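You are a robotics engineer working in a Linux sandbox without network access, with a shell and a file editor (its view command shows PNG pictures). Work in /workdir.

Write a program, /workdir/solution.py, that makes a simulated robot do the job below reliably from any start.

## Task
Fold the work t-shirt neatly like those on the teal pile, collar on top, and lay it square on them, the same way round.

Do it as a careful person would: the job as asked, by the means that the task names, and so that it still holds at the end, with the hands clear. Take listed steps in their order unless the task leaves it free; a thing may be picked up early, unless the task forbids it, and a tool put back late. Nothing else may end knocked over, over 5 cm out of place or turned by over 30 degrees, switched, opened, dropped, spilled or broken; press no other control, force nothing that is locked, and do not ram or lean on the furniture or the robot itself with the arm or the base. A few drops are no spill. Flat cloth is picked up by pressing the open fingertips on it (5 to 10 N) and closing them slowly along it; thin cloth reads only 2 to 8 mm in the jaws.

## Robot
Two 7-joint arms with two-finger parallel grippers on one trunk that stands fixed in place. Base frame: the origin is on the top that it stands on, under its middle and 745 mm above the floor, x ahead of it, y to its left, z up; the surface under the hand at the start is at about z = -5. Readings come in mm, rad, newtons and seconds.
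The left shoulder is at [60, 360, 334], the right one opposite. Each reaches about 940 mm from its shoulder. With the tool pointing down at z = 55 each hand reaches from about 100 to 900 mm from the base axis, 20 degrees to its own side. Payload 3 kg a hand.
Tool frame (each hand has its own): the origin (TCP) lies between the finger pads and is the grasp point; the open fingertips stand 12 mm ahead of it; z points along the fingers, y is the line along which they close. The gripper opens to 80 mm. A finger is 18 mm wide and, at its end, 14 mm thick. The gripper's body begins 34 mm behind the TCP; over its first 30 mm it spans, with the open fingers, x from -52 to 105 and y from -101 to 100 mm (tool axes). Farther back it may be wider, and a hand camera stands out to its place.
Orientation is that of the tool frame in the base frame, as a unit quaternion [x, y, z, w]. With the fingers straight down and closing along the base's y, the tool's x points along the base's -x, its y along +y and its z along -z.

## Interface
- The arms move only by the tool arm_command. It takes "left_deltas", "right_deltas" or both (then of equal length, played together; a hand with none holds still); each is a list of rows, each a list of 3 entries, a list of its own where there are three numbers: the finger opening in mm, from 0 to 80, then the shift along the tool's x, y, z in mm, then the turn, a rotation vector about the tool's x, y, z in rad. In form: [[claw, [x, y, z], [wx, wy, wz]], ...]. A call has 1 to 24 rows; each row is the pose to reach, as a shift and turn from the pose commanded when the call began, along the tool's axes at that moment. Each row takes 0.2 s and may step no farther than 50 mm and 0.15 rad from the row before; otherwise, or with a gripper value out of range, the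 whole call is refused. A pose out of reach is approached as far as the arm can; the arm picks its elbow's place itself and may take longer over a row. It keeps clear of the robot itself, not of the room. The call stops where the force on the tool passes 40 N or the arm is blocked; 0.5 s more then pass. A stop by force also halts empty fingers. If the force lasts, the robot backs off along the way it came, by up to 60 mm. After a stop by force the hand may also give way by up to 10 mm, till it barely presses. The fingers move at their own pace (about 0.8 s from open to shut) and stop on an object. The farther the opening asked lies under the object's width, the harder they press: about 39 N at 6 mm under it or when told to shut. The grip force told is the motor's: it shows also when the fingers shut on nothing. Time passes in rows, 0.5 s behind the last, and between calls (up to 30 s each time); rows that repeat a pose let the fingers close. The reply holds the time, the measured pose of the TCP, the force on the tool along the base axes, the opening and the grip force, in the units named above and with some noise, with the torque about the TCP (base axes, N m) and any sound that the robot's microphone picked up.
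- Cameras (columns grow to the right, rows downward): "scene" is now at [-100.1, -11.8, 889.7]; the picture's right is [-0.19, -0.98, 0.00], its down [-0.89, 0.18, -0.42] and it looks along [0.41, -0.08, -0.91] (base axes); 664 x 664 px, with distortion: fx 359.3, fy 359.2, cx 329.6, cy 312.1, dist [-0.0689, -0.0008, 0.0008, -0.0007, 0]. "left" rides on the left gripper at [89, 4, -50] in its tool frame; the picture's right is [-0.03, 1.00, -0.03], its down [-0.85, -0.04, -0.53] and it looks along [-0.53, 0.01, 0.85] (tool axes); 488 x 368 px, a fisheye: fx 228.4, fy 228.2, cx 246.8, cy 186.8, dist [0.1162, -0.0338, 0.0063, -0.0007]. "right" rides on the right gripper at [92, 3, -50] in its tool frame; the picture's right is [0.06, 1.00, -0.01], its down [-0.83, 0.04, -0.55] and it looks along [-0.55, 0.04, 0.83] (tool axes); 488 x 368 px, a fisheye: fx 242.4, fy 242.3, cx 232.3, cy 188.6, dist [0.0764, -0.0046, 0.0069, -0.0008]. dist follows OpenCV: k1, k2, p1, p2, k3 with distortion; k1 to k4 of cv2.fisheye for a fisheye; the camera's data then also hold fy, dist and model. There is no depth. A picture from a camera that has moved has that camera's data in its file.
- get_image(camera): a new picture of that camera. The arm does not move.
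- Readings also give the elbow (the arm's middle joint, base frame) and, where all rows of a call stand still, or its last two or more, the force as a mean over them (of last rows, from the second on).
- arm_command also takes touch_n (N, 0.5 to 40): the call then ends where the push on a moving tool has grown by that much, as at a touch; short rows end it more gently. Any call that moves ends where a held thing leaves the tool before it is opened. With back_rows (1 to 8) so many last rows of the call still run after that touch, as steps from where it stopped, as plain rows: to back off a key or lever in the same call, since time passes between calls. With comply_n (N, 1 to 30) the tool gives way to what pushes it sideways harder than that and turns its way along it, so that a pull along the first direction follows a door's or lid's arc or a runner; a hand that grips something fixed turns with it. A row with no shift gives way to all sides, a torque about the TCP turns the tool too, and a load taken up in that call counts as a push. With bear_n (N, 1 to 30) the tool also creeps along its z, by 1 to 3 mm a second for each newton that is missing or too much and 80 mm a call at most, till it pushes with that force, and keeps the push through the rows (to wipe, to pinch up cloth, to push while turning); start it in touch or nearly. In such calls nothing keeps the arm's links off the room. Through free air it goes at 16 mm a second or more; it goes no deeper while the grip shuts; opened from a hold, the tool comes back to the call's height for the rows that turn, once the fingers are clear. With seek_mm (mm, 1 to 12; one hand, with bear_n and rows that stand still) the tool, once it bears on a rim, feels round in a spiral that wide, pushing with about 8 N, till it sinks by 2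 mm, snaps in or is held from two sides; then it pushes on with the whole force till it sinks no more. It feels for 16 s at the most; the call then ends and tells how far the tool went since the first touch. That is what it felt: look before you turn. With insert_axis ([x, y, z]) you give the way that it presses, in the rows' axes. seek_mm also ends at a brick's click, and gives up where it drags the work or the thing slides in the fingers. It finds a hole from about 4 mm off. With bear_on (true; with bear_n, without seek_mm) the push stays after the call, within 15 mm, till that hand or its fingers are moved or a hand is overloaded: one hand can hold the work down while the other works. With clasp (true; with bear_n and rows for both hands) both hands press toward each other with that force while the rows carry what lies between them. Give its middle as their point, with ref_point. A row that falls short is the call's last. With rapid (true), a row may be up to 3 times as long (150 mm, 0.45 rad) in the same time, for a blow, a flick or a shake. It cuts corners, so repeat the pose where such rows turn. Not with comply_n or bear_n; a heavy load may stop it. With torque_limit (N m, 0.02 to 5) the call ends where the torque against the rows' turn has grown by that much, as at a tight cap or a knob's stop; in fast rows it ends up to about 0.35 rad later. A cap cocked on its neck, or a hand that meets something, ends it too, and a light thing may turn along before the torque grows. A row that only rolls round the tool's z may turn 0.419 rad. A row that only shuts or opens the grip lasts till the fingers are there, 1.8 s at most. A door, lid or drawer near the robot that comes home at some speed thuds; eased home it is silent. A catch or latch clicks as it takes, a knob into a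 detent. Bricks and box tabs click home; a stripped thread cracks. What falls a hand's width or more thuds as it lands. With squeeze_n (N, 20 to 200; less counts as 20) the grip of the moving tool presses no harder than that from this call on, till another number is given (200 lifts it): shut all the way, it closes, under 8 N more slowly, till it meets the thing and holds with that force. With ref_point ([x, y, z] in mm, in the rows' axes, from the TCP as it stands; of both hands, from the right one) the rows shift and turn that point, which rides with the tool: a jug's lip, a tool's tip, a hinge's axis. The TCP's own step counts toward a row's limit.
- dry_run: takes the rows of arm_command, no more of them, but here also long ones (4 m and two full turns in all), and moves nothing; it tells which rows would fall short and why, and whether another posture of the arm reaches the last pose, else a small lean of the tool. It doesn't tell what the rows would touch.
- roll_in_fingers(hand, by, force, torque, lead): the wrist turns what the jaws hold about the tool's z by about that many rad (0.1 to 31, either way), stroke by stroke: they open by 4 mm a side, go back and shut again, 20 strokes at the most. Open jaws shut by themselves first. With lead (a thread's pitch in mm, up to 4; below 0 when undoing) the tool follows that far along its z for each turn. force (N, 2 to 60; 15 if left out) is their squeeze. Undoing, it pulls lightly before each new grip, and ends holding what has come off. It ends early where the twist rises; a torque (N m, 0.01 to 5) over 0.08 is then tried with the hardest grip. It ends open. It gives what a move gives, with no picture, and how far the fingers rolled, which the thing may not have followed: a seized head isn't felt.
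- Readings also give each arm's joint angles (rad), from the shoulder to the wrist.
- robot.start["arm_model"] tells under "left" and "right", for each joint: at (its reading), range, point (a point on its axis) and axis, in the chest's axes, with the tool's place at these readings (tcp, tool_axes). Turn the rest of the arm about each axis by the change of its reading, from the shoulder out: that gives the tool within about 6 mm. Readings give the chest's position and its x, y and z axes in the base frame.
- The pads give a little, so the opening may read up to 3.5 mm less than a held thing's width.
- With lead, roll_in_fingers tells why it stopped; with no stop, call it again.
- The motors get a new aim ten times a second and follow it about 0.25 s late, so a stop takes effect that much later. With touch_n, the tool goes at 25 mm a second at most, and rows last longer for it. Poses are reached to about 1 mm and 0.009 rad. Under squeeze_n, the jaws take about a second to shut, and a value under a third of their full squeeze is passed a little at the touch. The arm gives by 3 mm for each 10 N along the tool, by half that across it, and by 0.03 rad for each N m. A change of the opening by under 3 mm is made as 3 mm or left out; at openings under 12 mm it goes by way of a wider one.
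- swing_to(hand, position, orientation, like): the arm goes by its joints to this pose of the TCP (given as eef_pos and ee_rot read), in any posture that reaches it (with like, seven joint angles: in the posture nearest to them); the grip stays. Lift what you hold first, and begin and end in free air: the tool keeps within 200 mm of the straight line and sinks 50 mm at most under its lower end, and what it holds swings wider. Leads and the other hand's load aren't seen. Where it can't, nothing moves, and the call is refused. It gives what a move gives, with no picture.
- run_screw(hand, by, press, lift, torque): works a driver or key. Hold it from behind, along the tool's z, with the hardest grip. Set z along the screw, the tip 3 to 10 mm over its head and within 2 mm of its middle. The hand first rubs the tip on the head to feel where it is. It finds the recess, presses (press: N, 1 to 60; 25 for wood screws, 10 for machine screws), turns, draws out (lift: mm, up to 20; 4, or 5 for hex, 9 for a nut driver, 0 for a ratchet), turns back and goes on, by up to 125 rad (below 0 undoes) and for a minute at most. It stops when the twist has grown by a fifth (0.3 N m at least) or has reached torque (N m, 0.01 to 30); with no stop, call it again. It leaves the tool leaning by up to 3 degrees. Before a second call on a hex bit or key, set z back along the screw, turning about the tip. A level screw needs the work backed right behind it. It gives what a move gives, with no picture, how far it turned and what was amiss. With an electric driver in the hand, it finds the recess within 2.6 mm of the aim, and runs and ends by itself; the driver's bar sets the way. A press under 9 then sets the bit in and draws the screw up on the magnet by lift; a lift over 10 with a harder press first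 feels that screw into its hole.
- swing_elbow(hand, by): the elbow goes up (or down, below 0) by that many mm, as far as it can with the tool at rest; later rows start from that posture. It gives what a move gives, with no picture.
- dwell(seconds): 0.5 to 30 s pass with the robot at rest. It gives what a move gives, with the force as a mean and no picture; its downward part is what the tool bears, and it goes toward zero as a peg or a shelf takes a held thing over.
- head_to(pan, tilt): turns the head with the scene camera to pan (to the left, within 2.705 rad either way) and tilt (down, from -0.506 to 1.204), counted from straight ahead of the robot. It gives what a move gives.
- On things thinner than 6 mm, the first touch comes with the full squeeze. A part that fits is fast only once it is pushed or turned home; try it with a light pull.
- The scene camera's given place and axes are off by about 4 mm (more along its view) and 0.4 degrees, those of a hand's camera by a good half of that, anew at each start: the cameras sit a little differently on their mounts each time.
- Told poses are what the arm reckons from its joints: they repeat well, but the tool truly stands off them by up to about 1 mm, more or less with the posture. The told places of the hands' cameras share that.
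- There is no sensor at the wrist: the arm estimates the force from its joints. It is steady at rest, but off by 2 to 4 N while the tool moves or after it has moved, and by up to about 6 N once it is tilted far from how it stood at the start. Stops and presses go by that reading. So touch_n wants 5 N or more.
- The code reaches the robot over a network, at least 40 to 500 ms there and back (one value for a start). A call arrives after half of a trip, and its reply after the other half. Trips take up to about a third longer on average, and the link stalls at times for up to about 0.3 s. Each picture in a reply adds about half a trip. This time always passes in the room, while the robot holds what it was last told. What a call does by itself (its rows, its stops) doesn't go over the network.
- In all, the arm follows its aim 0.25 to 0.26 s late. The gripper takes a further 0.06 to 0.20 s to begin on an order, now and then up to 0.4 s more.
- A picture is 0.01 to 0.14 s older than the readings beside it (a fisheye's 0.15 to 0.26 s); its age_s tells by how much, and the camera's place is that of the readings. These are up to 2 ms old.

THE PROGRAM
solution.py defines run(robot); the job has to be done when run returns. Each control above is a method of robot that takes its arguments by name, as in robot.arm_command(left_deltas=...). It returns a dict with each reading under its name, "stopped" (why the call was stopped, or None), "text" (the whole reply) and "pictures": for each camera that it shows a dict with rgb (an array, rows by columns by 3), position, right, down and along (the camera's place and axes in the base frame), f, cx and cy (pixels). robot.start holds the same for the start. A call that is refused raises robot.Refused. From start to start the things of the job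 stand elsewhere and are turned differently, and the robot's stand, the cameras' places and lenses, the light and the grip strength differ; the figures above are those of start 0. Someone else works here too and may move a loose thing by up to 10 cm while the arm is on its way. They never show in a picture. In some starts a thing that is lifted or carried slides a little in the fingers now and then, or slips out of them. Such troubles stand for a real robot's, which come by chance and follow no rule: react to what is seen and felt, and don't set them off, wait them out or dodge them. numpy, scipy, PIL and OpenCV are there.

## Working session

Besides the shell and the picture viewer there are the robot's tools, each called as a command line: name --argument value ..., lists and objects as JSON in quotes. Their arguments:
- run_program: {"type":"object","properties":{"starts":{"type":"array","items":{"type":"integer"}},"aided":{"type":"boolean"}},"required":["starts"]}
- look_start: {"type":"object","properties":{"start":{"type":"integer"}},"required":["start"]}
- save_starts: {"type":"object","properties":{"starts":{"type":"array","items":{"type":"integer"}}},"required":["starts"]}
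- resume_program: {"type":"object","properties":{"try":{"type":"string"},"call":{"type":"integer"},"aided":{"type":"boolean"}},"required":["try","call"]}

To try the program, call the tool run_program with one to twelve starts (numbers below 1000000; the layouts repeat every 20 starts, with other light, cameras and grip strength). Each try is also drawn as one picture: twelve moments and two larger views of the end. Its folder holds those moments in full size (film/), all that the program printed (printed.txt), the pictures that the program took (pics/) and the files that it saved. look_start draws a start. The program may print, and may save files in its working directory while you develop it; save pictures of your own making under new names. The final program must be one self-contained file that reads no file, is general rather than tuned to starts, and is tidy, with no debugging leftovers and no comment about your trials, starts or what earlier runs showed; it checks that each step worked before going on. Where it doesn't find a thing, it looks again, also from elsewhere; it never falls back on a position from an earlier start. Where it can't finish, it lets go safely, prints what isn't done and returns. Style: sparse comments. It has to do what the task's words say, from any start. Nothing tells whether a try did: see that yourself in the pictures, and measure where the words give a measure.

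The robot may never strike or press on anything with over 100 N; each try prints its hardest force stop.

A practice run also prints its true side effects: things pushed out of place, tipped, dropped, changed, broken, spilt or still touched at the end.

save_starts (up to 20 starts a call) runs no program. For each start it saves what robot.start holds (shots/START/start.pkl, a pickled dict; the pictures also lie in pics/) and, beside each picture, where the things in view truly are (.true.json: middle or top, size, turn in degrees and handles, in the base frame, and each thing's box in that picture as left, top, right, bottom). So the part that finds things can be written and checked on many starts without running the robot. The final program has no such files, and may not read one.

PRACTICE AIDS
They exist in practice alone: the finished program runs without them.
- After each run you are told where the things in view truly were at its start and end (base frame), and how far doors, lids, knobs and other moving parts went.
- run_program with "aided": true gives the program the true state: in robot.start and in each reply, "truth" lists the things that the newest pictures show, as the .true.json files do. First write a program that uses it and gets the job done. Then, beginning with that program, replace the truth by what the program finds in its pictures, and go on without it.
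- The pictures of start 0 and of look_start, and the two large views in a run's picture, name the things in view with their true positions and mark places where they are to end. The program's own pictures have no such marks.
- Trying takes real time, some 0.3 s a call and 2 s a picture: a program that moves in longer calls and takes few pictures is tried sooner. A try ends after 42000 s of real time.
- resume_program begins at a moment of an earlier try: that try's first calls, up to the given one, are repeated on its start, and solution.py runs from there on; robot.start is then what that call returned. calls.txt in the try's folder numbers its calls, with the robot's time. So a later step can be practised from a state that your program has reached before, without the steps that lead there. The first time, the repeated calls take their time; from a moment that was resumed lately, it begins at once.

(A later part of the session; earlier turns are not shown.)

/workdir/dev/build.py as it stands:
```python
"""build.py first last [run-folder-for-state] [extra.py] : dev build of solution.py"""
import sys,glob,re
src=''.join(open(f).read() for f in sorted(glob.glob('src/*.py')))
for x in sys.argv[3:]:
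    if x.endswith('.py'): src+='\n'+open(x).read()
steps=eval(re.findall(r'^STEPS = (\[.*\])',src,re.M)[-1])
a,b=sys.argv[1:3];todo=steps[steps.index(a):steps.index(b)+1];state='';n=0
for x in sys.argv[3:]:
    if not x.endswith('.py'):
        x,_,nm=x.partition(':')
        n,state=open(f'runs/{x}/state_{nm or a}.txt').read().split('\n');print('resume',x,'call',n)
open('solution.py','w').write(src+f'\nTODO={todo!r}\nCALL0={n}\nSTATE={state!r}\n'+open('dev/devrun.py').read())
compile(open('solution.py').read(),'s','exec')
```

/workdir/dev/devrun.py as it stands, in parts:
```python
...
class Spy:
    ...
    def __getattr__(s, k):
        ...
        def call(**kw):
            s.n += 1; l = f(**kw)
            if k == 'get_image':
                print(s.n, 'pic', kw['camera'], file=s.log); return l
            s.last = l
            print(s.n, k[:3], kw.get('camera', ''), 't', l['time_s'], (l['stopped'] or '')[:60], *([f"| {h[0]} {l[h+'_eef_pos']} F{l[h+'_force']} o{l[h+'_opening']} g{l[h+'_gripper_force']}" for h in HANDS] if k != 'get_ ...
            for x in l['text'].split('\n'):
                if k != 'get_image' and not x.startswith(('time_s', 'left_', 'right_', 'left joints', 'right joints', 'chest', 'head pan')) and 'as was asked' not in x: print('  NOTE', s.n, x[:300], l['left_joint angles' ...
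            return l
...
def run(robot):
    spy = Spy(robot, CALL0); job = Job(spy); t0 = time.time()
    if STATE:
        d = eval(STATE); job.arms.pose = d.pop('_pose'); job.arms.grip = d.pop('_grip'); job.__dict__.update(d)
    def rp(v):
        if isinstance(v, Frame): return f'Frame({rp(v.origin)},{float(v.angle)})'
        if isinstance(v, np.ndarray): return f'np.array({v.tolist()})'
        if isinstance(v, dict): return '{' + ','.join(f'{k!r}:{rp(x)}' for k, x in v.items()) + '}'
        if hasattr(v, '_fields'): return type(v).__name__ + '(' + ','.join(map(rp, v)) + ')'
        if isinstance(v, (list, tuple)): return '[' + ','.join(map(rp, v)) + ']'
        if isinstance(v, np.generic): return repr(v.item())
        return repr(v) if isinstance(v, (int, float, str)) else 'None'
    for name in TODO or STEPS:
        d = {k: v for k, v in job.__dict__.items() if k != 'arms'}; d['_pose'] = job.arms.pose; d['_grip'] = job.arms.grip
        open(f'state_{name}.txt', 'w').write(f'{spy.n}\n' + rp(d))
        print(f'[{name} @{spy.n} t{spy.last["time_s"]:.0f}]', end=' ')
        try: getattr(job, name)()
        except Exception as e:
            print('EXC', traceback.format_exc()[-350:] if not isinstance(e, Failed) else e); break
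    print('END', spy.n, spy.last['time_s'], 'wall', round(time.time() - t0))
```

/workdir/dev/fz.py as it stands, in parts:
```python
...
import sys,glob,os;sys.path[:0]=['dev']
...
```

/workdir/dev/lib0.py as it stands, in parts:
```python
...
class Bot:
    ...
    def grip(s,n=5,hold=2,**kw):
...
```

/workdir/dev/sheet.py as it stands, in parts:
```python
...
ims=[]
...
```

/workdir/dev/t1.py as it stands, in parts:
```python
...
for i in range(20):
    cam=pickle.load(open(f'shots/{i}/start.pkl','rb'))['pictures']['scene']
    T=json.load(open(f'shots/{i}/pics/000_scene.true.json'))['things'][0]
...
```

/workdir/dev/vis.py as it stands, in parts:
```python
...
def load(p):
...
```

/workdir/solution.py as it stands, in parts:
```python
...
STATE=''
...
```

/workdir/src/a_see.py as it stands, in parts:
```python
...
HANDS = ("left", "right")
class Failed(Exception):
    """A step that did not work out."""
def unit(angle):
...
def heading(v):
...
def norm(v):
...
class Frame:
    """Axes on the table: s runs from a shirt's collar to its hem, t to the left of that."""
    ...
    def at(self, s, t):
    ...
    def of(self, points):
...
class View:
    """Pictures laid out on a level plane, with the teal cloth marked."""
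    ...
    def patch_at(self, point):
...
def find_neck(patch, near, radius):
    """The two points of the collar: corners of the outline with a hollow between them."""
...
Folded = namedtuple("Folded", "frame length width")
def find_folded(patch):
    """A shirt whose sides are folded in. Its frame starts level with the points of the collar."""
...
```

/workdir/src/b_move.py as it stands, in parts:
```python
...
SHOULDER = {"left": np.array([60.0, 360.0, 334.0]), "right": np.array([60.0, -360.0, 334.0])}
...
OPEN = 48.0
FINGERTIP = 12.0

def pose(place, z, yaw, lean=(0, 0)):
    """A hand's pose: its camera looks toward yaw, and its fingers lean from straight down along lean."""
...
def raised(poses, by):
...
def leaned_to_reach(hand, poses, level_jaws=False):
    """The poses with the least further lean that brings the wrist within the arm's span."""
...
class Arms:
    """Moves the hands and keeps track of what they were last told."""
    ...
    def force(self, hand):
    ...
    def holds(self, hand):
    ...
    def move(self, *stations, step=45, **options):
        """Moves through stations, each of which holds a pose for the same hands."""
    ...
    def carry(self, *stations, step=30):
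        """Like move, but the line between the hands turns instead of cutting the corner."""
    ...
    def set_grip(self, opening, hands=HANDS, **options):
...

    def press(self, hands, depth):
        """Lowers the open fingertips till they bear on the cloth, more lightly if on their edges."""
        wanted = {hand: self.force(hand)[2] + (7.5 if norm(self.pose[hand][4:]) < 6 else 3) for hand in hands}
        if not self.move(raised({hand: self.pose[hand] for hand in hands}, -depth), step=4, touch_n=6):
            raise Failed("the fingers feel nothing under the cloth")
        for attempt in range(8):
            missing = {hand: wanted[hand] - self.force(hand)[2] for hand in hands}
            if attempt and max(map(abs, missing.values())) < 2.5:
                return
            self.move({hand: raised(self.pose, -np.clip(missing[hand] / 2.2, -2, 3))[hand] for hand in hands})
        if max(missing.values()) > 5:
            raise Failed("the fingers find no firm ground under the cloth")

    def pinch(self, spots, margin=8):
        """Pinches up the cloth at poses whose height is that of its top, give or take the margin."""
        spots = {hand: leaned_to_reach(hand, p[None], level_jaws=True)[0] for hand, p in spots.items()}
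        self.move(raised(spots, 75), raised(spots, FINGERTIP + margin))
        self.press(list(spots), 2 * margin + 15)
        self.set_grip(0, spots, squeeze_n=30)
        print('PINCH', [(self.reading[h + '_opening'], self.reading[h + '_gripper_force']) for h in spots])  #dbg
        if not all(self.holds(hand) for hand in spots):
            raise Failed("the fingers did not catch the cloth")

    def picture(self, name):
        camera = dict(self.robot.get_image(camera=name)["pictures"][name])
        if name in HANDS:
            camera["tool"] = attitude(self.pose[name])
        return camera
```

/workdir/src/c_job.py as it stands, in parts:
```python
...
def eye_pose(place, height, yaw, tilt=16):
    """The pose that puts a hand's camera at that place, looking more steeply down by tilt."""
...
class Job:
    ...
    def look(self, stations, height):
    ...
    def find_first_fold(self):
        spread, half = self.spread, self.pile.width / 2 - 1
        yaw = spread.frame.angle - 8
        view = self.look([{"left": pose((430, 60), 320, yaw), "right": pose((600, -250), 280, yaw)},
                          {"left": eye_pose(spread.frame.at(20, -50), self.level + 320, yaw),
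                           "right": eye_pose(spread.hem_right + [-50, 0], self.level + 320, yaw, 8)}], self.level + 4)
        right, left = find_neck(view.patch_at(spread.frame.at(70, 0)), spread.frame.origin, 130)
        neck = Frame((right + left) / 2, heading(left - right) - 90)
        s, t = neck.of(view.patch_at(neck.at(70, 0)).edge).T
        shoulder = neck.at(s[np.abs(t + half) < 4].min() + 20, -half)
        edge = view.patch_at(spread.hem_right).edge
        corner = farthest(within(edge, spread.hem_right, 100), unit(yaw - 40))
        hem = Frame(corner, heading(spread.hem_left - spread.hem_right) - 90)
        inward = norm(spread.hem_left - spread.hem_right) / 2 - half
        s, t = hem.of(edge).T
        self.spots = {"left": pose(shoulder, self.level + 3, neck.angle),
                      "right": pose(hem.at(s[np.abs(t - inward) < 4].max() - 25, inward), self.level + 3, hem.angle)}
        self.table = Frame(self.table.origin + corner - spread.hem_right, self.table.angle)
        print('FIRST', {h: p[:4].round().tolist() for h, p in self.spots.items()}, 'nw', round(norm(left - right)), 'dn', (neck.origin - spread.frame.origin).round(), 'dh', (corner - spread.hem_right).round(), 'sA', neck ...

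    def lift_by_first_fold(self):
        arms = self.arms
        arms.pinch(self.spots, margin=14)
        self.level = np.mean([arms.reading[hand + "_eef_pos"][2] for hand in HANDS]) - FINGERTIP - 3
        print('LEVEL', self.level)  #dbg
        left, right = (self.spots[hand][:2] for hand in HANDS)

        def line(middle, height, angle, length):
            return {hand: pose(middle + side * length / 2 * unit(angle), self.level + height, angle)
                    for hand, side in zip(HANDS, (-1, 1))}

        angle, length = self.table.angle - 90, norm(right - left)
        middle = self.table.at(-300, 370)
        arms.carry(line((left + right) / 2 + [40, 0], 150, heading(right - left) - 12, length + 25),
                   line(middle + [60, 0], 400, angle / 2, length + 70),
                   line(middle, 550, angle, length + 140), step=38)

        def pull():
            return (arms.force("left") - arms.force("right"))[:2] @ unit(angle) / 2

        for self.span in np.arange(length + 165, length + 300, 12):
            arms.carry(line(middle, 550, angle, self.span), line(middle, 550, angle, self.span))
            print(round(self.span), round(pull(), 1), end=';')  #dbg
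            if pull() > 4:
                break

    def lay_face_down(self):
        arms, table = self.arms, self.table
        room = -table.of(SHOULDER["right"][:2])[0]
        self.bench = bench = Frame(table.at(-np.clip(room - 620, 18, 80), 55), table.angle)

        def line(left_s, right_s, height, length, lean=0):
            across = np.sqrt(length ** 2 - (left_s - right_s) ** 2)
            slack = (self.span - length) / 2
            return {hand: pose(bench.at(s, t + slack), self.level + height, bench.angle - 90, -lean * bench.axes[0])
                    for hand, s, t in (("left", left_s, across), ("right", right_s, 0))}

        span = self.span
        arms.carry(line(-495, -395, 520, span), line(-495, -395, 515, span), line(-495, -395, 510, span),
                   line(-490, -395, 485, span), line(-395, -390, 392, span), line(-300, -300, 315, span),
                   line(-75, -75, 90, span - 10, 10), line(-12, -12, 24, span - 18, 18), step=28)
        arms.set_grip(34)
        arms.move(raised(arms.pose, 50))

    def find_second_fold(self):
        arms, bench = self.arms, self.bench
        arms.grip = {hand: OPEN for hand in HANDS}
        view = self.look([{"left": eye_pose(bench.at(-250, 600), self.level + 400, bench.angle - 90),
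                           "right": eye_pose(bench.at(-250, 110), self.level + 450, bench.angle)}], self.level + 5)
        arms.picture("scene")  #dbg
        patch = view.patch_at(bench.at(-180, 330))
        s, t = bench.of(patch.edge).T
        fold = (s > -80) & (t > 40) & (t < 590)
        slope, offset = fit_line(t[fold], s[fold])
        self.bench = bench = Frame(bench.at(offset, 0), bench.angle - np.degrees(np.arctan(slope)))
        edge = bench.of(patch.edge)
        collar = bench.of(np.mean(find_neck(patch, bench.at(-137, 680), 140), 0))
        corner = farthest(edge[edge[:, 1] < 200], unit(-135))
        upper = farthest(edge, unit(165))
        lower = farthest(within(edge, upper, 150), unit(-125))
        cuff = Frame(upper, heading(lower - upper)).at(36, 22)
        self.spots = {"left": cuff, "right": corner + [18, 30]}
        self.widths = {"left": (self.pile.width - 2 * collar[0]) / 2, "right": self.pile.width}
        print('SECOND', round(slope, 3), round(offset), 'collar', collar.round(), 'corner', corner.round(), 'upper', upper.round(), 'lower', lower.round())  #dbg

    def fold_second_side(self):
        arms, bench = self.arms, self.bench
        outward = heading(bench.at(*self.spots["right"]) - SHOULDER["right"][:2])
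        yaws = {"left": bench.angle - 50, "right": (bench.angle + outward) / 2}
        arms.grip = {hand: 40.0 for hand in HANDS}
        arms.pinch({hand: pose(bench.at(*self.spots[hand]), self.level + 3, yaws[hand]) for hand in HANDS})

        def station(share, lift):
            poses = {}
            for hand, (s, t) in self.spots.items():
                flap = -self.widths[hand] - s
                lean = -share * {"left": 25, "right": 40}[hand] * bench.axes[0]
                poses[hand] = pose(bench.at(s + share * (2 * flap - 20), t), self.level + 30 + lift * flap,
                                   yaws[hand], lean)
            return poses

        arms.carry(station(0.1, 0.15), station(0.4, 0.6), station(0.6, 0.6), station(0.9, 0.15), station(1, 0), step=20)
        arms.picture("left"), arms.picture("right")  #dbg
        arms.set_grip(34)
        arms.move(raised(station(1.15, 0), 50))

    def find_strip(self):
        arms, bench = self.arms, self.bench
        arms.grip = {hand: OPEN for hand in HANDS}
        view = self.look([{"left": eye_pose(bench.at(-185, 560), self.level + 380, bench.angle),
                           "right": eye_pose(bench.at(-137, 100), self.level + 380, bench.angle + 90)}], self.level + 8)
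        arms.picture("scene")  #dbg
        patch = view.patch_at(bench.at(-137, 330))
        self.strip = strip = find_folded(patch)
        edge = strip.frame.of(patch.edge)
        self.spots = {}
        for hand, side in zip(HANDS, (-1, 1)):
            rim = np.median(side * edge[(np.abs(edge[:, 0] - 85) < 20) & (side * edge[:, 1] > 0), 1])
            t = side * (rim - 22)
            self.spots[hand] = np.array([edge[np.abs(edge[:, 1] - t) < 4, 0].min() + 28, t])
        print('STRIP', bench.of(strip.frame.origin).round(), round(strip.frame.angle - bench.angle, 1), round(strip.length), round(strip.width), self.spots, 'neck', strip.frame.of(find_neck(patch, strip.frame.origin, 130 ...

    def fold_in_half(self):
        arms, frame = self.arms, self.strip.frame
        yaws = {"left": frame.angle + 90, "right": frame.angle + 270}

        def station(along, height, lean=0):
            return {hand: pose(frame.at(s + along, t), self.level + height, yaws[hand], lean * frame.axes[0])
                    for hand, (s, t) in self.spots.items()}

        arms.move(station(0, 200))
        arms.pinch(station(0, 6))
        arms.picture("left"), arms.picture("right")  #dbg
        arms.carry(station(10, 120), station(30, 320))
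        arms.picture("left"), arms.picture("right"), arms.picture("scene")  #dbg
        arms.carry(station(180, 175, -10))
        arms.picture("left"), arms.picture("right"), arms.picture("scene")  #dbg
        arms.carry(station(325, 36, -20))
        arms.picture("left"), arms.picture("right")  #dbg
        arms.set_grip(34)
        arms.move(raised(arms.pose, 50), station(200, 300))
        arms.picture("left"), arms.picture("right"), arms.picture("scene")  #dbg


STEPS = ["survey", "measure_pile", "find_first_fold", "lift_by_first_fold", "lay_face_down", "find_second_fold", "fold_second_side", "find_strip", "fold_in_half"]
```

```bash
cd /workdir && python - <<'E'
s=open('src/b_move.py').read()
a=s.index("    def press(self");b=s.index("    def picture(")
s=s[:a]+'''    def press(self, hands, depth):
        """Lowers the open fingertips onto the cloth. An arm is stiffer near its base, so goes more gently there."""
        deeper = {}
        for hand in hands:
            give = np.clip((norm(self.pose[hand][:2] - SHOULDER[hand][:2]) - 300) / 200, 0, 1)
            if not self.move({hand: raised(self.pose, -depth)[hand]}, step=1.5 + 2 * give, touch_n=6):
                raise Failed("the fingers feel nothing under the cloth")
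            deeper[hand] = raised(self.pose, -0.5 - 2 * give)[hand]
        self.move(deeper)

    def pinch(self, spots, margin=5):
        """Pinches up the cloth at poses whose height is that of its top, give or take the margin."""
        spots = {hand: leaned_to_reach(hand, p[None], level_jaws=True)[0] for hand, p in spots.items()}
        self.move(raised(spots, 75), raised(spots, FINGERTIP + margin + 12), raised(spots, FINGERTIP + margin))
        self.press(list(spots), 2 * margin + 12)
        self.set_grip(0, spots, squeeze_n=30)
        print('PINCH', [(self.reading[h + '_opening'], round(self.reading[h + '_gripper_force']), round(self.force(h)[2])) for h in spots], end=' ')  #dbg
        if not all(self.holds(hand) for hand in spots):
            raise Failed("the fingers did not catch the cloth")

'''+s[b:]
s=s.replace("FINGERTIP = 12.0","FINGERTIP = 13.0")
open('src/b_move.py','w').write(s)
s=open('src/a_see.py').read()
s='\n'.join(l for l in s.split('\n') if 'AGREE' not in l);open('src/a_see.py','w').write(s)
s=open('src/c_job.py').read()
s='\n'.join(l for l in s.split('\n') if "print('FIRST'" not in l and "print('LEVEL'" not in l)
s=s.replace("- FINGERTIP - 3","- FINGERTIP - 2")
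s=s.replace("cuff = Frame(upper, heading(lower - upper)).at(36, 22)","self.cuff = Frame((upper + lower) / 2, heading(lower - upper))")
s=s.replace('{"left": cuff, "right": corner + [18, 30]}','{"left": self.cuff.at(-5, 26), "right": corner + [24, 24]}')
a=s.index("    def fold_second_side(");b=s.index("    def find_strip(")
s=s[:a]+'''    def fold_second_side(self):
        arms, bench = self.arms, self.bench
        ridges = {"left": self.cuff.angle, "right": -45}
        arms.grip = {hand: 36.0 for hand in HANDS}
        arms.pinch({hand: pose(bench.at(*self.spots[hand]), self.level + 4, bench.angle + ridges[hand])
                    for hand in HANDS})

        def station(share, lift):
            poses = {}
            for hand, (s, t) in self.spots.items():
                flap = -self.widths[hand] - s
                place = bench.at(s + share * (2 * flap - 20), t)
                mirrored = max(bench.angle - 180 - ridges[hand], heading(place - SHOULDER["right"][:2]) - 112
                               if hand == "right" else -180)
                yaw = np.interp(share, [0, 0.9], [bench.angle + ridges[hand], mirrored])
                poses[hand] = pose(place, self.level + 30 + lift * flap, yaw, -share * 20 * unit(yaw + 90))
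            return poses

        arms.carry(station(0.1, 0.2), station(0.4, 0.7), station(0.6, 0.7), station(0.9, 0.2), station(1, 0), step=20)
        arms.picture("left"), arms.picture("right")  #dbg
        arms.set_grip(34)
        arms.move(raised(station(1.15, 0), 50))

'''+s[b:]
s=s.replace(", self.spots, 'neck'",", 'neck'")
a=s.index("    def fold_in_half(")
s=s[:a]+'''    def fold_in_half(self):
        arms, frame = self.arms, self.strip.frame
        yaws = {"left": frame.angle + 90, "right": frame.angle + 270}
        apart = {"left": 10 * frame.axes[1], "right": 0}

        def station(along, height, lean=0):
            return {hand: pose(frame.at(s + along, t), self.level + height, yaws[hand],
                               apart[hand] + lean * frame.axes[0]) for hand, (s, t) in self.spots.items()}

        arms.grip = {hand: 40.0 for hand in HANDS}
        arms.move(station(0, 200))
        arms.pinch(station(0, 7))
        arms.carry(station(10, 120), station(25, 290), station(25, 290))
        view = View([arms.picture(hand) for hand in HANDS], self.level + 6)
        s, t = frame.of(view.patch_at(frame.at(300, 0)).edge).T
        hem = np.median(s[(s > 250) & (np.abs(t) < 100)])
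        travel = hem + 2 * (self.pile.length + 10) - self.strip.length + 12 - 20
        print('HEM', round(hem), round(travel))  #dbg
        arms.carry(station((25 + travel) / 2, 165, -10))
        arms.picture("left"), arms.picture("right")  #dbg
        self.spots = {hand: spot * [-1, 1] for hand, spot in self.spots.items()}
        arms.carry(station(travel, 38, -20))
        arms.picture("left"), arms.picture("right")  #dbg
        arms.set_grip(36)
        arms.move(station(travel + 25, 100, -10))

    def find_packet(self):
        arms, frame = self.arms, self.strip.frame
        middle = (arms.pose["left"][:2] + arms.pose["right"][:2]) / 2 - 130 * frame.axes[0]
        view = self.look([{"right": pose(middle + 230 * frame.axes[0] + 110 * frame.axes[1], self.level + 170, frame.angle + 270),
                           "left": eye_pose(middle - 50 * frame.axes[1], self.level + 420, frame.angle + 90)}], self.level + 12)
        self.packet = packet = find_folded(view.patch_at(middle))
        print('PACKET', packet.frame.origin.round(), round(packet.frame.angle), round(packet.length), round(packet.width))  #dbg


STEPS = ["survey", "measure_pile", "find_first_fold", "lift_by_first_fold", "lay_face_down", "find_second_fold", "fold_second_side", "find_strip", "fold_in_half", "find_packet"]
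'''
s=s.replace("station((25 + travel) / 2, 165, -10)","station((25 + travel - 94) / 2, 165, -10)")
open('src/c_job.py','w').write(s)
s=open('dev/devrun.py').read()
s=s.replace("""        print(f'[{name} @{spy.n} t{spy.last["time_s"]:.0f}]', end=' ')""","""        print(f'[{name} @{spy.n} t{spy.last["time_s"]:.0f}]', file=spy.log)""").replace("print('EXC', ","print('EXC', name, ")
s=s.replace("    if STATE:","    global V\n    V = int(np.linalg.norm(np.array(HOMES) - robot.start['left_eef_pos'], axis=1).argmin())\n    if STATE:")
s=s.replace("'head pan'))","'head pan', 'stops so'))").replace("x[:300]","x[:170]")
import pickle
s+="HOMES = "+repr([pickle.load(open(f'shots/{i}/start.pkl','rb'))['left_eef_pos'] for i in range(20)])+"\n"
open('dev/devrun.py','w').write(s)
E
python dev/build.py survey find_packet
```

```text
(no output)
```

run_program --starts '[11,19,0,3]' --aided true

```text
start 11: the program ran to its end; ended at 88 s after 42 calls; force stops 0; side effects: none; picture: runs/015_start11/film.png
truly, at the start (base frame, mm): work t-shirt middle [353.0, 11.0, 7.0], its own corners (two of the hem, then the upper outer ends) [[615.0, -180.0, -1.0], [625.0, 283.0, 10.0], [223.0, 321.0, 11.0], [235.0, -348.0, 4.0]], the middle of its top edge [122.0, -20.0, -1.0], 72% lying open; folded work t-shirt middle [459.0, 531.0, 26.0], turned 85.0 degrees; folded work t-shirt middle [454.0, 540.0, 6.0], turned 83.0 degrees
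truly, at the end (base frame, mm): work t-shirt middle [469.0, -92.0, 6.0], its own corners (two of the hem, then the upper outer ends) [[491.0, -445.0, 17.0], [323.0, -414.0, 16.0], [487.0, 37.0, 58.0], [427.0, 94.0, 8.0]], the middle of its top edge [498.0, 212.0, -1.0], 53% lying open; folded work t-shirt middle [459.0, 531.0, 26.0], turned 85.0 degrees; folded work t-shirt middle [454.0, 540.0, 6.0], turned 83.0 degrees
PILE 29.0 [460. 532.] -5.3 351 272
PINCH [(3.8, 37, 7), (3.6, 33, 6)] 606 0.7;618 2.0;630 2.4;642 4.6;SECOND 0.022 -3 collar [-140.  667.] corner [-363.  -15.] upper [-476.  442.] lower [-419.  367.]
PINCH [(4.0, 36, 5), (3.0, 37, 5)] STRIP [-162.  654.] -86.8 674 277 neck [[1.0, -67.0], [-1.0, 85.0]]
  NOTE 42 left hand out of reach, approached as far as the arm can: row 11 (row 11: the arm would meet the other arm; short by 8.0 mm and 0.017 rad) [0.925, -0.311, -0.452, 2.693, -0.258, 0.703, 0.604] [0.661, 0.531, 0.059, 1.597, -0.072, 1.059, -1.974]
WANTED {'left': array([379., 188., 197.,  -4.,  10.,  -1.]), 'right': array([608., 174., 197., 176.,   0.,   0.])}
EXC fold_in_half an arm cannot reach its place
END 42 87.3 wall 638

start 19: the program ran to its end; ended at 82 s after 44 calls; force stops 0; side effects: none; picture: runs/015_start19/film.png
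truly, at the start (base frame, mm): work t-shirt middle [419.0, 41.0, 3.0], its own corners (two of the hem, then the upper outer ends) [[712.0, -97.0, -5.0], [635.0, 359.0, 6.0], [233.0, 321.0, 7.0], [370.0, -334.0, 0.0]], the middle of its top edge [198.0, -33.0, -5.0], 72% lying open; folded work t-shirt middle [407.0, 602.0, 23.0], turned 103.0 degrees; folded work t-shirt middle [402.0, 602.0, 2.0], turned 101.0 degrees
truly, at the end (base frame, mm): work t-shirt middle [505.0, -15.0, 1.0], its own corners (two of the hem, then the upper outer ends) [[600.0, -360.0, 6.0], [435.0, -351.0, 7.0], [490.0, 150.0, 22.0], [425.0, 155.0, 1.0]], the middle of its top edge [474.0, 288.0, -5.0], 54% lying open; folded work t-shirt middle [407.0, 602.0, 23.0], turned 103.0 degrees; folded work t-shirt middle [402.0, 602.0, 2.0], turned 101.0 degrees
PILE 23.0 [411. 605.] 12.6 351 274
PINCH [(4.0, 12, 3), (4.2, 12, 6)] 602 1.1;614 1.4;626 1.9;638 2.4;650 4.6;SECOND 0.01 1 collar [-139.  672.] corner [-366.   -9.] upper [-487.  475.] lower [-428.  379.]
PINCH [(4.0, 11, 3), (3.2, 27, 3)] STRIP [-145.  666.] -89.6 673 278 neck [[2.0, -77.0], [-2.0, 74.0]]
  NOTE 44 right hand out of reach, approached as far as the arm can: row 3 (row 3: the arm would meet the other arm; short by 14.0 mm and 0.035 rad) [-0.124, 0.094, 0.237, 2.861, -1.333, 0.063, 1.545] [0.464, 1.307, 0.883, 1.002, -1.401, 1.026, -1.78]
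WANTED {'left': array([371., 246.,  19.,   6.,  10.,   1.]), 'right': array([594., 272.,  19., 186.,  27.,   3.])}
EXC fold_in_half an arm cannot reach its place
END 44 82.3 wall 605

start 0: the program ran to its end; ended at 84 s after 42 calls; force stops 0; side effects: none; picture: runs/015_start0/film.png
truly, at the start (base frame, mm): work t-shirt middle [350.0, -5.0, 6.0], its own corners (two of the hem, then the upper outer ends) [[630.0, -169.0, -3.0], [593.0, 292.0, 9.0], [189.0, 290.0, 9.0], [269.0, -375.0, 2.0]], the middle of its top edge [124.0, -59.0, -3.0], 72% lying open
truly, at the end (base frame, mm): work t-shirt middle [522.0, -117.0, 3.0], its own corners (two of the hem, then the upper outer ends) [[561.0, -468.0, 13.0], [435.0, -437.0, 18.0], [562.0, 29.0, 35.0], [466.0, 64.0, 2.0]], the middle of its top edge [529.0, 185.0, -3.0], 52% lying open
PILE 26.0 [415. 540.] 5.5 349 271
PINCH [(3.8, 39, 5), (3.5, 39, 8)] 603 1.3;615 1.8;627 3.4;639 4.3;SECOND -0.023 15 collar [-136.  674.] corner [-381.   -4.] upper [-480.  468.] lower [-426.  385.]
PINCH [(3.8, 38, 5), (3.1, 39, 2)] STRIP [-145.  662.] -89.6 670 273 neck [[-0.0, -76.0], [0.0, 76.0]]
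  NOTE 42 left hand out of reach, approached as far as the arm can: row 9 (row 9: the arm would meet the other arm; short by 8.0 mm and 0.017 rad) [0.686, -0.11, -0.173, 2.477, -0.04, 0.763, 0.531] [0.356, 0.494, 0.305, 1.667, -0.237, 1.072, -1.888]
WANTED {'left': array([417., 154., 195.,  -1.,  10.,  -0.]), 'right': array([640., 150., 195., 179.,   0.,   0.])}
EXC fold_in_half an arm cannot reach its place
END 42 83.4 wall 625

start 3: the program ran to its end; ended at 106 s after 60 calls; force stops 0; side effects: none; picture: runs/015_start3/film.png
truly, at the start (base frame, mm): work t-shirt middle [409.0, -31.0, 4.0], its own corners (two of the hem, then the upper outer ends) [[659.0, -236.0, -4.0], [696.0, 225.0, 7.0], [297.0, 287.0, 8.0], [270.0, -382.0, 1.0]], the middle of its top edge [177.0, -48.0, -4.0], 72% lying open; folded work t-shirt middle [537.0, 483.0, 24.0], turned 85.0 degrees; folded work t-shirt middle [532.0, 491.0, 3.0], turned 83.0 degrees
truly, at the end (base frame, mm): work t-shirt middle [512.0, -236.0, 7.0], its own corners (two of the hem, then the upper outer ends) [[549.0, -398.0, 11.0], [402.0, -363.0, 3.0], [453.0, -208.0, 10.0], [621.0, -216.0, 3.0]], the middle of its top edge [507.0, -397.0, 2.0], 27% lying open
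PILE 27.0 [533. 482.] -5.5 349 272
PINCH [(4.2, 30, 4), (3.8, 29, 5)] 603 2.6;615 2.5;627 3.5;639 4.6;SECOND 0.004 -3 collar [-134.  669.] corner [-370.  -17.] upper [-493.  485.] lower [-429.  376.]
PINCH [(3.8, 29, 4), (3.0, 29, 4)] STRIP [-153.  652.] -88.1 674 274 neck [[-3.0, -69.0], [4.0, 82.0]]
PINCH [(3.2, 8, 3), (3.8, 5, 5)] HEM 547 584
  NOTE 60 left hand out of reach, approached as far as the arm can: row 2 (row 2: the arm would meet the other arm; short by 8.0 mm and 0.017 rad) [1.028, 1.042, 0.164, 0.93, -0.286, 1.1, 1.15] [-0.405, 0.401, 0.258, 2.173, 0.054, 0.59, -3.279]
WANTED {'right': array([ 610., -499.,  164.,  176.,    0.,    0.]), 'left': array([ 540., -263.,  341.,   -4.,   -4.,  -14.])}
EXC find_packet an arm cannot reach its place
END 60 106.1 wall 803
```

```bash
cd /workdir && python dev/fz.py 3 270 720 -540 340 1.2 2 015_start11:10,11 015_start0:10,11 015_start19:10,11 015_start3:10,11 && cp pics/t.png pics/u.png && python dev/sheet.py 015_start3 3 13
```

```text
(no output)
```

View /workdir/pics/u.png

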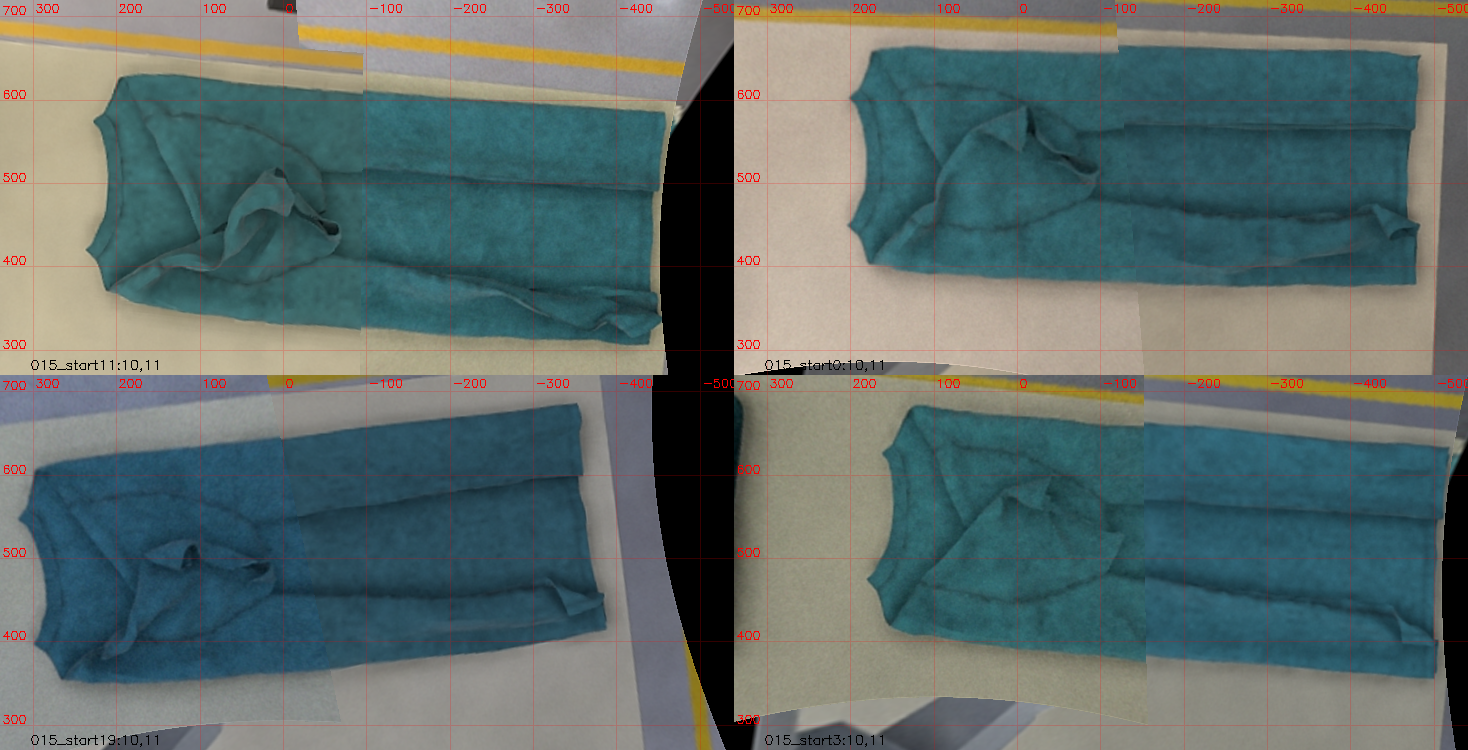

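View /workdir/pics/t.png

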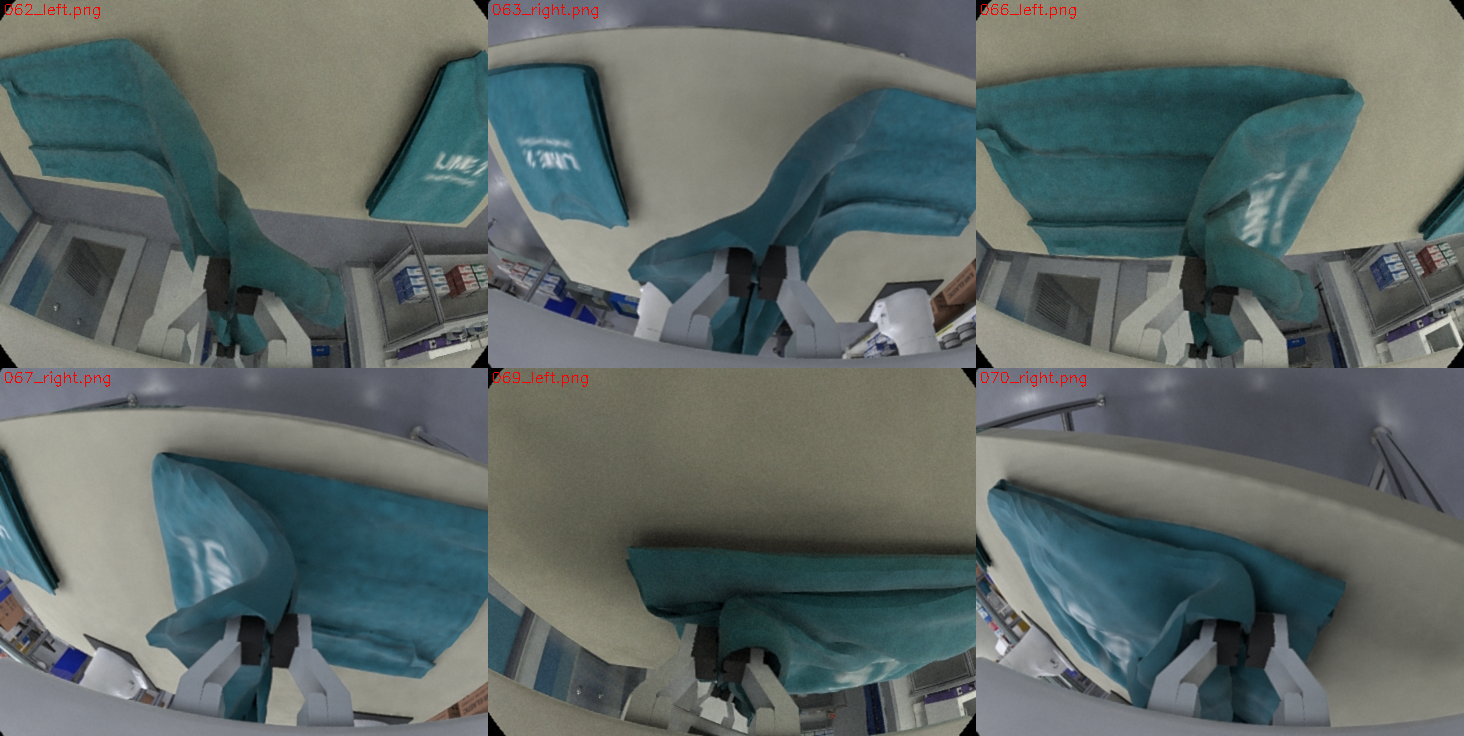

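```bash
cd /workdir && python - <<'E'
import cv2,numpy as np
im=cv2.imread('runs/015_start3/film.png');print(im.shape)
cv2.imwrite('pics/t.png',im[600:])
E
```

```text
(1000, 1280, 3)
```

View /workdir/pics/t.png

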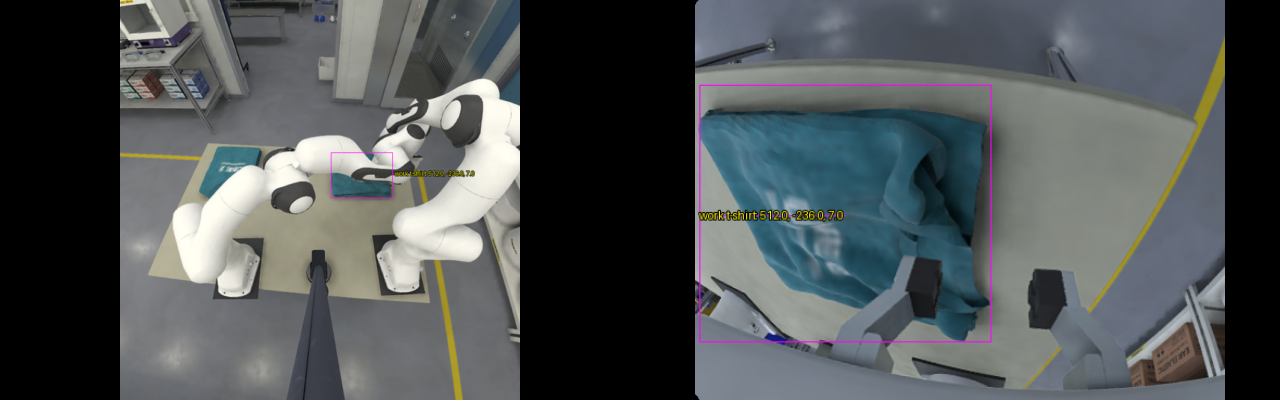

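```bash
cd /workdir && python dev/sheet.py 007 3 2 14
```

```text
(no output)
```

View /workdir/pics/t.png

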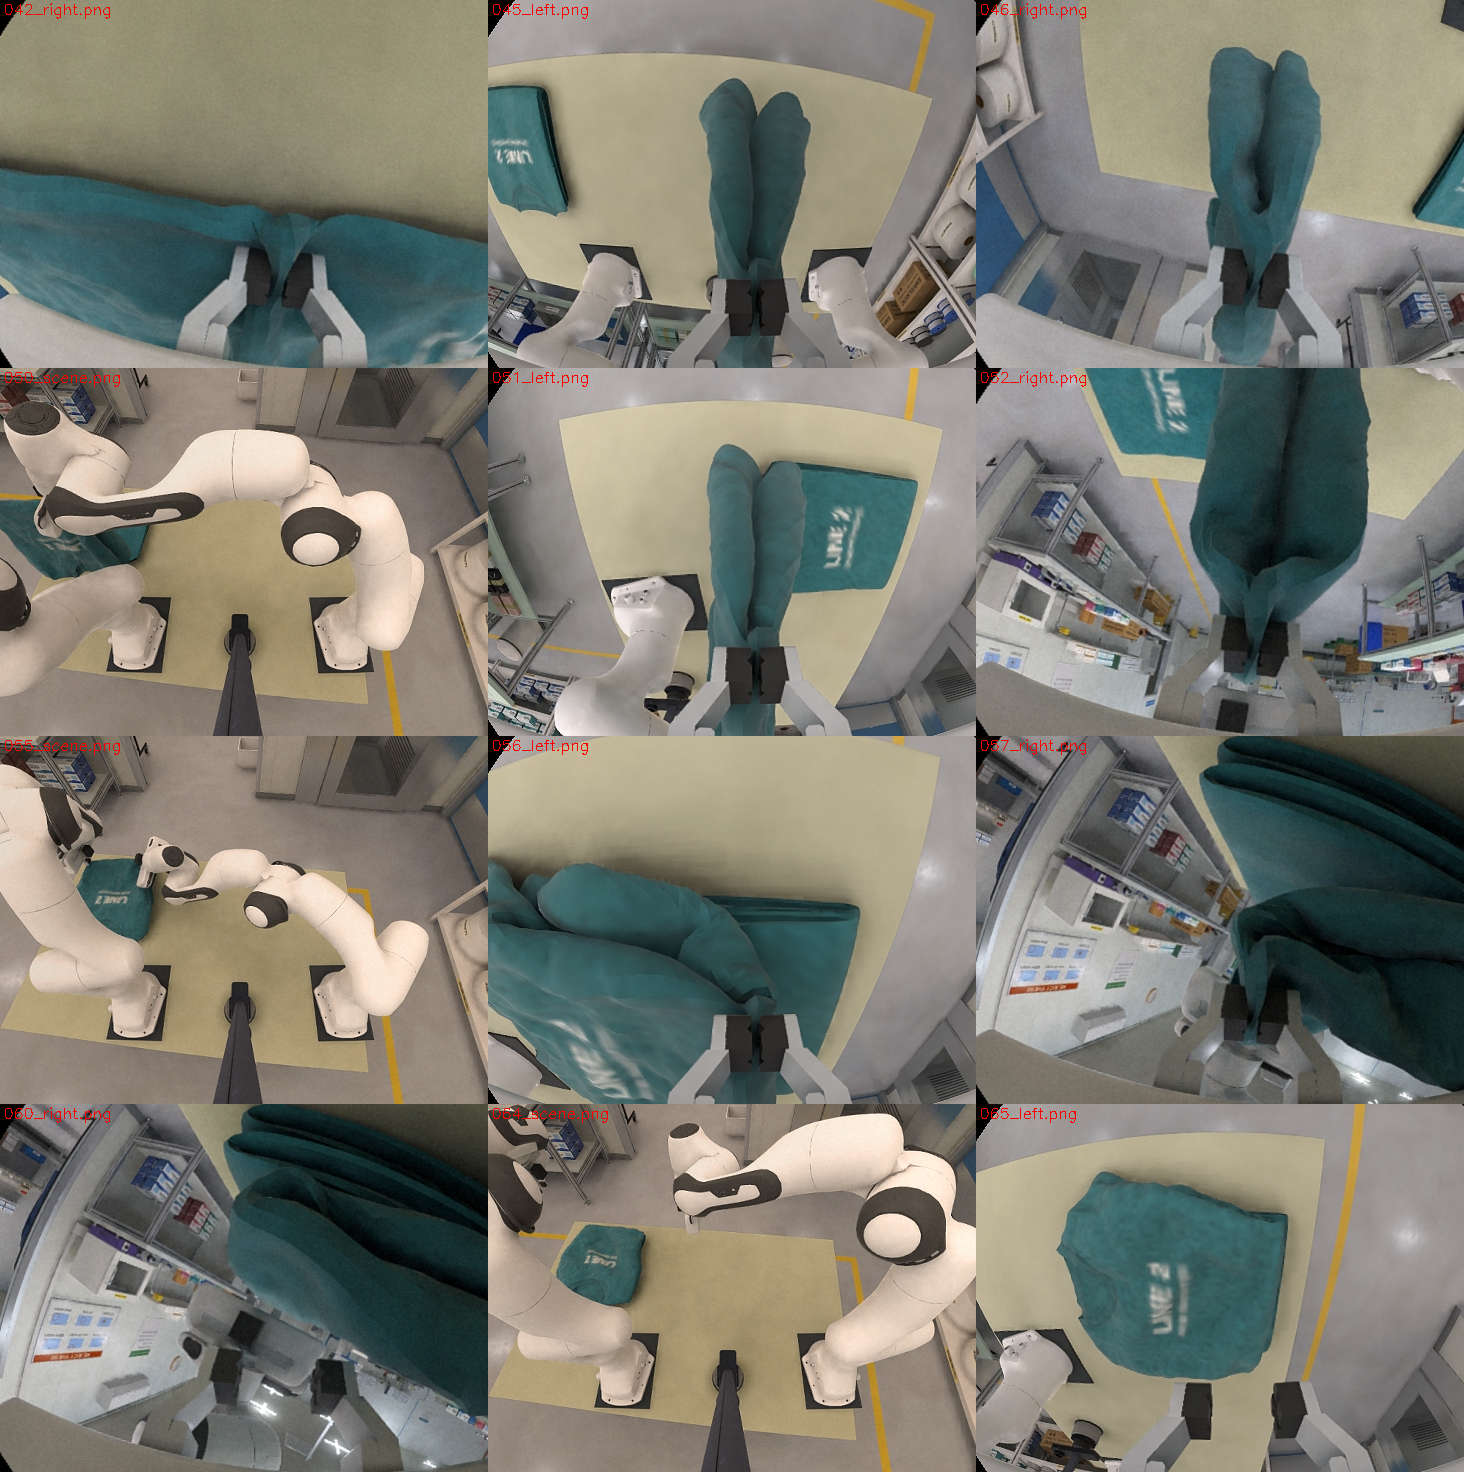

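```bash
cd /workdir && cp src/c_job.py dev/old_job_facedown.py && python - <<'E'
s=open('src/c_job.py').read()
a=s.index("    def lay_face_down(")
s=s[:a]+'''    def lay_strip(self):
        arms, table = self.arms, self.table
        room = -table.of(SHOULDER["right"][:2])[0]
        self.bench = bench = Frame(table.at(-np.clip(room - 570, 30, 130), 80), table.angle)

        def line(s, height, slack=0, lean=0):
            return {hand: pose(bench.at(s, t), self.level + height, bench.angle - 90, lean * bench.axes[0])
                    for hand, t in zip(HANDS, (self.span - slack / 2, slack / 2))}

        width = self.pile.width
        arms.carry(line(-240, 525), line(-240, 520), line(-235, 510), line(-75, 380), line(0, width + 38),
                   line(0, width + 12), line(-60, width - 38, 5), line(82 - width, 90, 10, 10),
                   line(18 - width, 24, 20, 18), step=25)
        arms.set_grip(34)
        arms.move(line(5 - width, 80, 0, 10))

    def find_strip(self):
        arms, bench = self.arms, self.bench
        arms.grip = {hand: OPEN for hand in HANDS}
        view = self.look([{"left": eye_pose(bench.at(-137, 570), self.level + 420, bench.angle - 90),
                           "right": eye_pose(bench.at(-170, 110), self.level + 420, bench.angle)}], self.level + 8)
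        patch = view.patch_at(bench.at(-137, 330))
        self.strip = strip = find_folded(patch)
        s, t = strip.frame.of(patch.edge).T
        fold = self.pile.length + 12
        self.spots = {hand: strip.frame.at(fold, np.median(t[(np.abs(s - fold) < 25) & (side * t > 0)]) - side * 65)
                      for hand, side in zip(HANDS, (1, -1))}
        print('STRIP', bench.of(strip.frame.origin).round(), round(strip.frame.angle - bench.angle, 1), round(strip.length), [(round(t[abs(s - q) < 6].min()), round(t[abs(s - q) < 6].max())) for q in (70, 200, 360, 640)], 'neck', strip.frame.of(find_neck(patch, strip.frame.origin, 130)).round().tolist())  #dbg

    def lift_by_middle(self):
        arms, strip = self.arms, self.strip
        middle, self.span = np.mean(list(self.spots.values()), 0), norm(self.spots["left"] - self.spots["right"])
        arms.move(self.across(middle, 220, strip.frame.angle, 160))
        arms.pinch(self.across(middle, 7, strip.frame.angle))
        arms.carry(self.across(middle, 450, strip.frame.angle), step=35)
        arms.picture("left"), arms.picture("right")  #dbg

    def across(self, middle, height, angle, wider=0, lean=0):
        frame = Frame(middle, angle)
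        return {hand: pose(frame.at(0, side * (self.span + wider) / 2), self.level + height, angle - side * 90,
                           lean * frame.axes[0] - side * apart * frame.axes[1])
                for hand, side, apart in (("left", 1, 8), ("right", -1, 22))}

    def lay_on_pile(self):
        arms, pile = self.arms, self.pile
        length, top, angle = pile.length + 12, self.pile_top + 9 - self.level, pile.frame.angle
        way = {11: 25, 3: 25, 0: 55, 19: 70, 5: 90, 4: 55}[V]
        for short in range(0, 300, 5):
            frame = Frame(pile.frame.at(-6, 0) - short * unit(angle + way), angle)
            if norm(frame.at(length - 20, -self.span / 2) - SHOULDER["right"][:2]) < 860:
                break
        print('SHORT', short, way, frame.origin.round())  #dbg
        self.packet = Folded(frame, length, pile.width)

        def station(s, height):
            return self.across(frame.at(s, 0), top + height, angle)

        start = (arms.pose["left"][:2] + arms.pose["right"][:2]) / 2
        arms.carry(self.across(start + [0, 200], 450, angle - 30), self.across(frame.at(90, -80), 450, angle),
                   station(0, length + 40), step=35)
        arms.carry(station(-10, length + 30), station(20, length - 10), station(length - 90, 100),
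                   station(length - 20, 34), step=25)
        arms.picture("left"), arms.picture("right")  #dbg
        arms.set_grip(40)
        arms.move({"left": raised(arms.pose, 80)["left"], "right": arms.pose["right"] + [-10, -30, 70, 0, 0, 0]})
        self.look_at_pile({"right": pose((450, 0), 250, 60)})

    def look_at_pile(self, other={}):
        arms, pile = self.arms, self.pile
        for side in (-120, 40):
            station = {"left": eye_pose(pile.frame.at(100, side), self.level + 520, pile.frame.angle - 90, 28), **other}
            arms.move(station, station)
            arms.picture("left")

    def slide(self):
        arms, packet, pile = self.arms, self.packet, self.pile
        frame = Frame(packet.frame.at(packet.length / 2, 0), packet.frame.angle)
        shift = frame.of(pile.frame.at(pile.length / 2, 0)) + 1e-6
        half = np.array([packet.length, packet.width]) / 2
        axis = np.argmax(np.abs(shift) / half)
        spot = np.clip(shift / abs(shift[axis]) * (half[axis] - 25), 45 - half, half - 45)
        spot[axis] = np.sign(shift[axis]) * (half[axis] - 25)
        yaw = frame.angle - 90 * (axis == 0)
        arms.grip["left"] = OPEN
        arms.move({"left": pose(frame.at(*spot), self.pile_top + 150, yaw)})
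        arms.pinch({"left": pose(frame.at(*spot), self.pile_top + 22, yaw)}, margin=12)
        z = arms.pose["left"][2]
        arms.move({"left": pose(frame.at(*spot), z + 12, yaw)}, {"left": pose(frame.at(*(spot + shift)), z + 12, yaw)}, step=15)
        arms.set_grip(44, ["left"])
        arms.move({"left": raised(arms.pose, 80)["left"]})
        self.look_at_pile()


STEPS = ["survey", "measure_pile", "find_first_fold", "lift_by_first_fold", "lay_strip", "find_strip", "lift_by_middle", "lay_on_pile", "slide"]
'''
open('src/c_job.py','w').write(s)
E
cat > dev/x_air2.py <<'E'
# motion check without touching the cloth
def air(self):
    self.level+=75;self.pile_top+=45;Arms.holds=lambda s,h:True
    Arms.press=lambda s,h,d:None
    room=-self.table.of(SHOULDER["right"][:2])[0];self.span=640
    self.arms.move({"left":pose(self.table.at(-300,690),550,self.table.angle-90),"right":pose(self.table.at(-300,50),550,self.table.angle-90)})
    self.lay_strip();b=self.bench
    self.arms.move({"left": eye_pose(b.at(-137, 570), 420, b.angle - 90),"right": eye_pose(b.at(-170, 110), 420, b.angle)})
    self.strip=Folded(Frame(b.at(-137,665),b.angle-90),668,275);self.spots={'left':self.strip.frame.at(360,72),'right':self.strip.frame.at(360,-72)}
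    self.level-=30
    self.lift_by_middle();self.lay_on_pile()
Job.air=air
STEPS = ["survey", "measure_pile", "air"]
E
python dev/build.py survey air dev/x_air2.py
```

```text
(no output)
```

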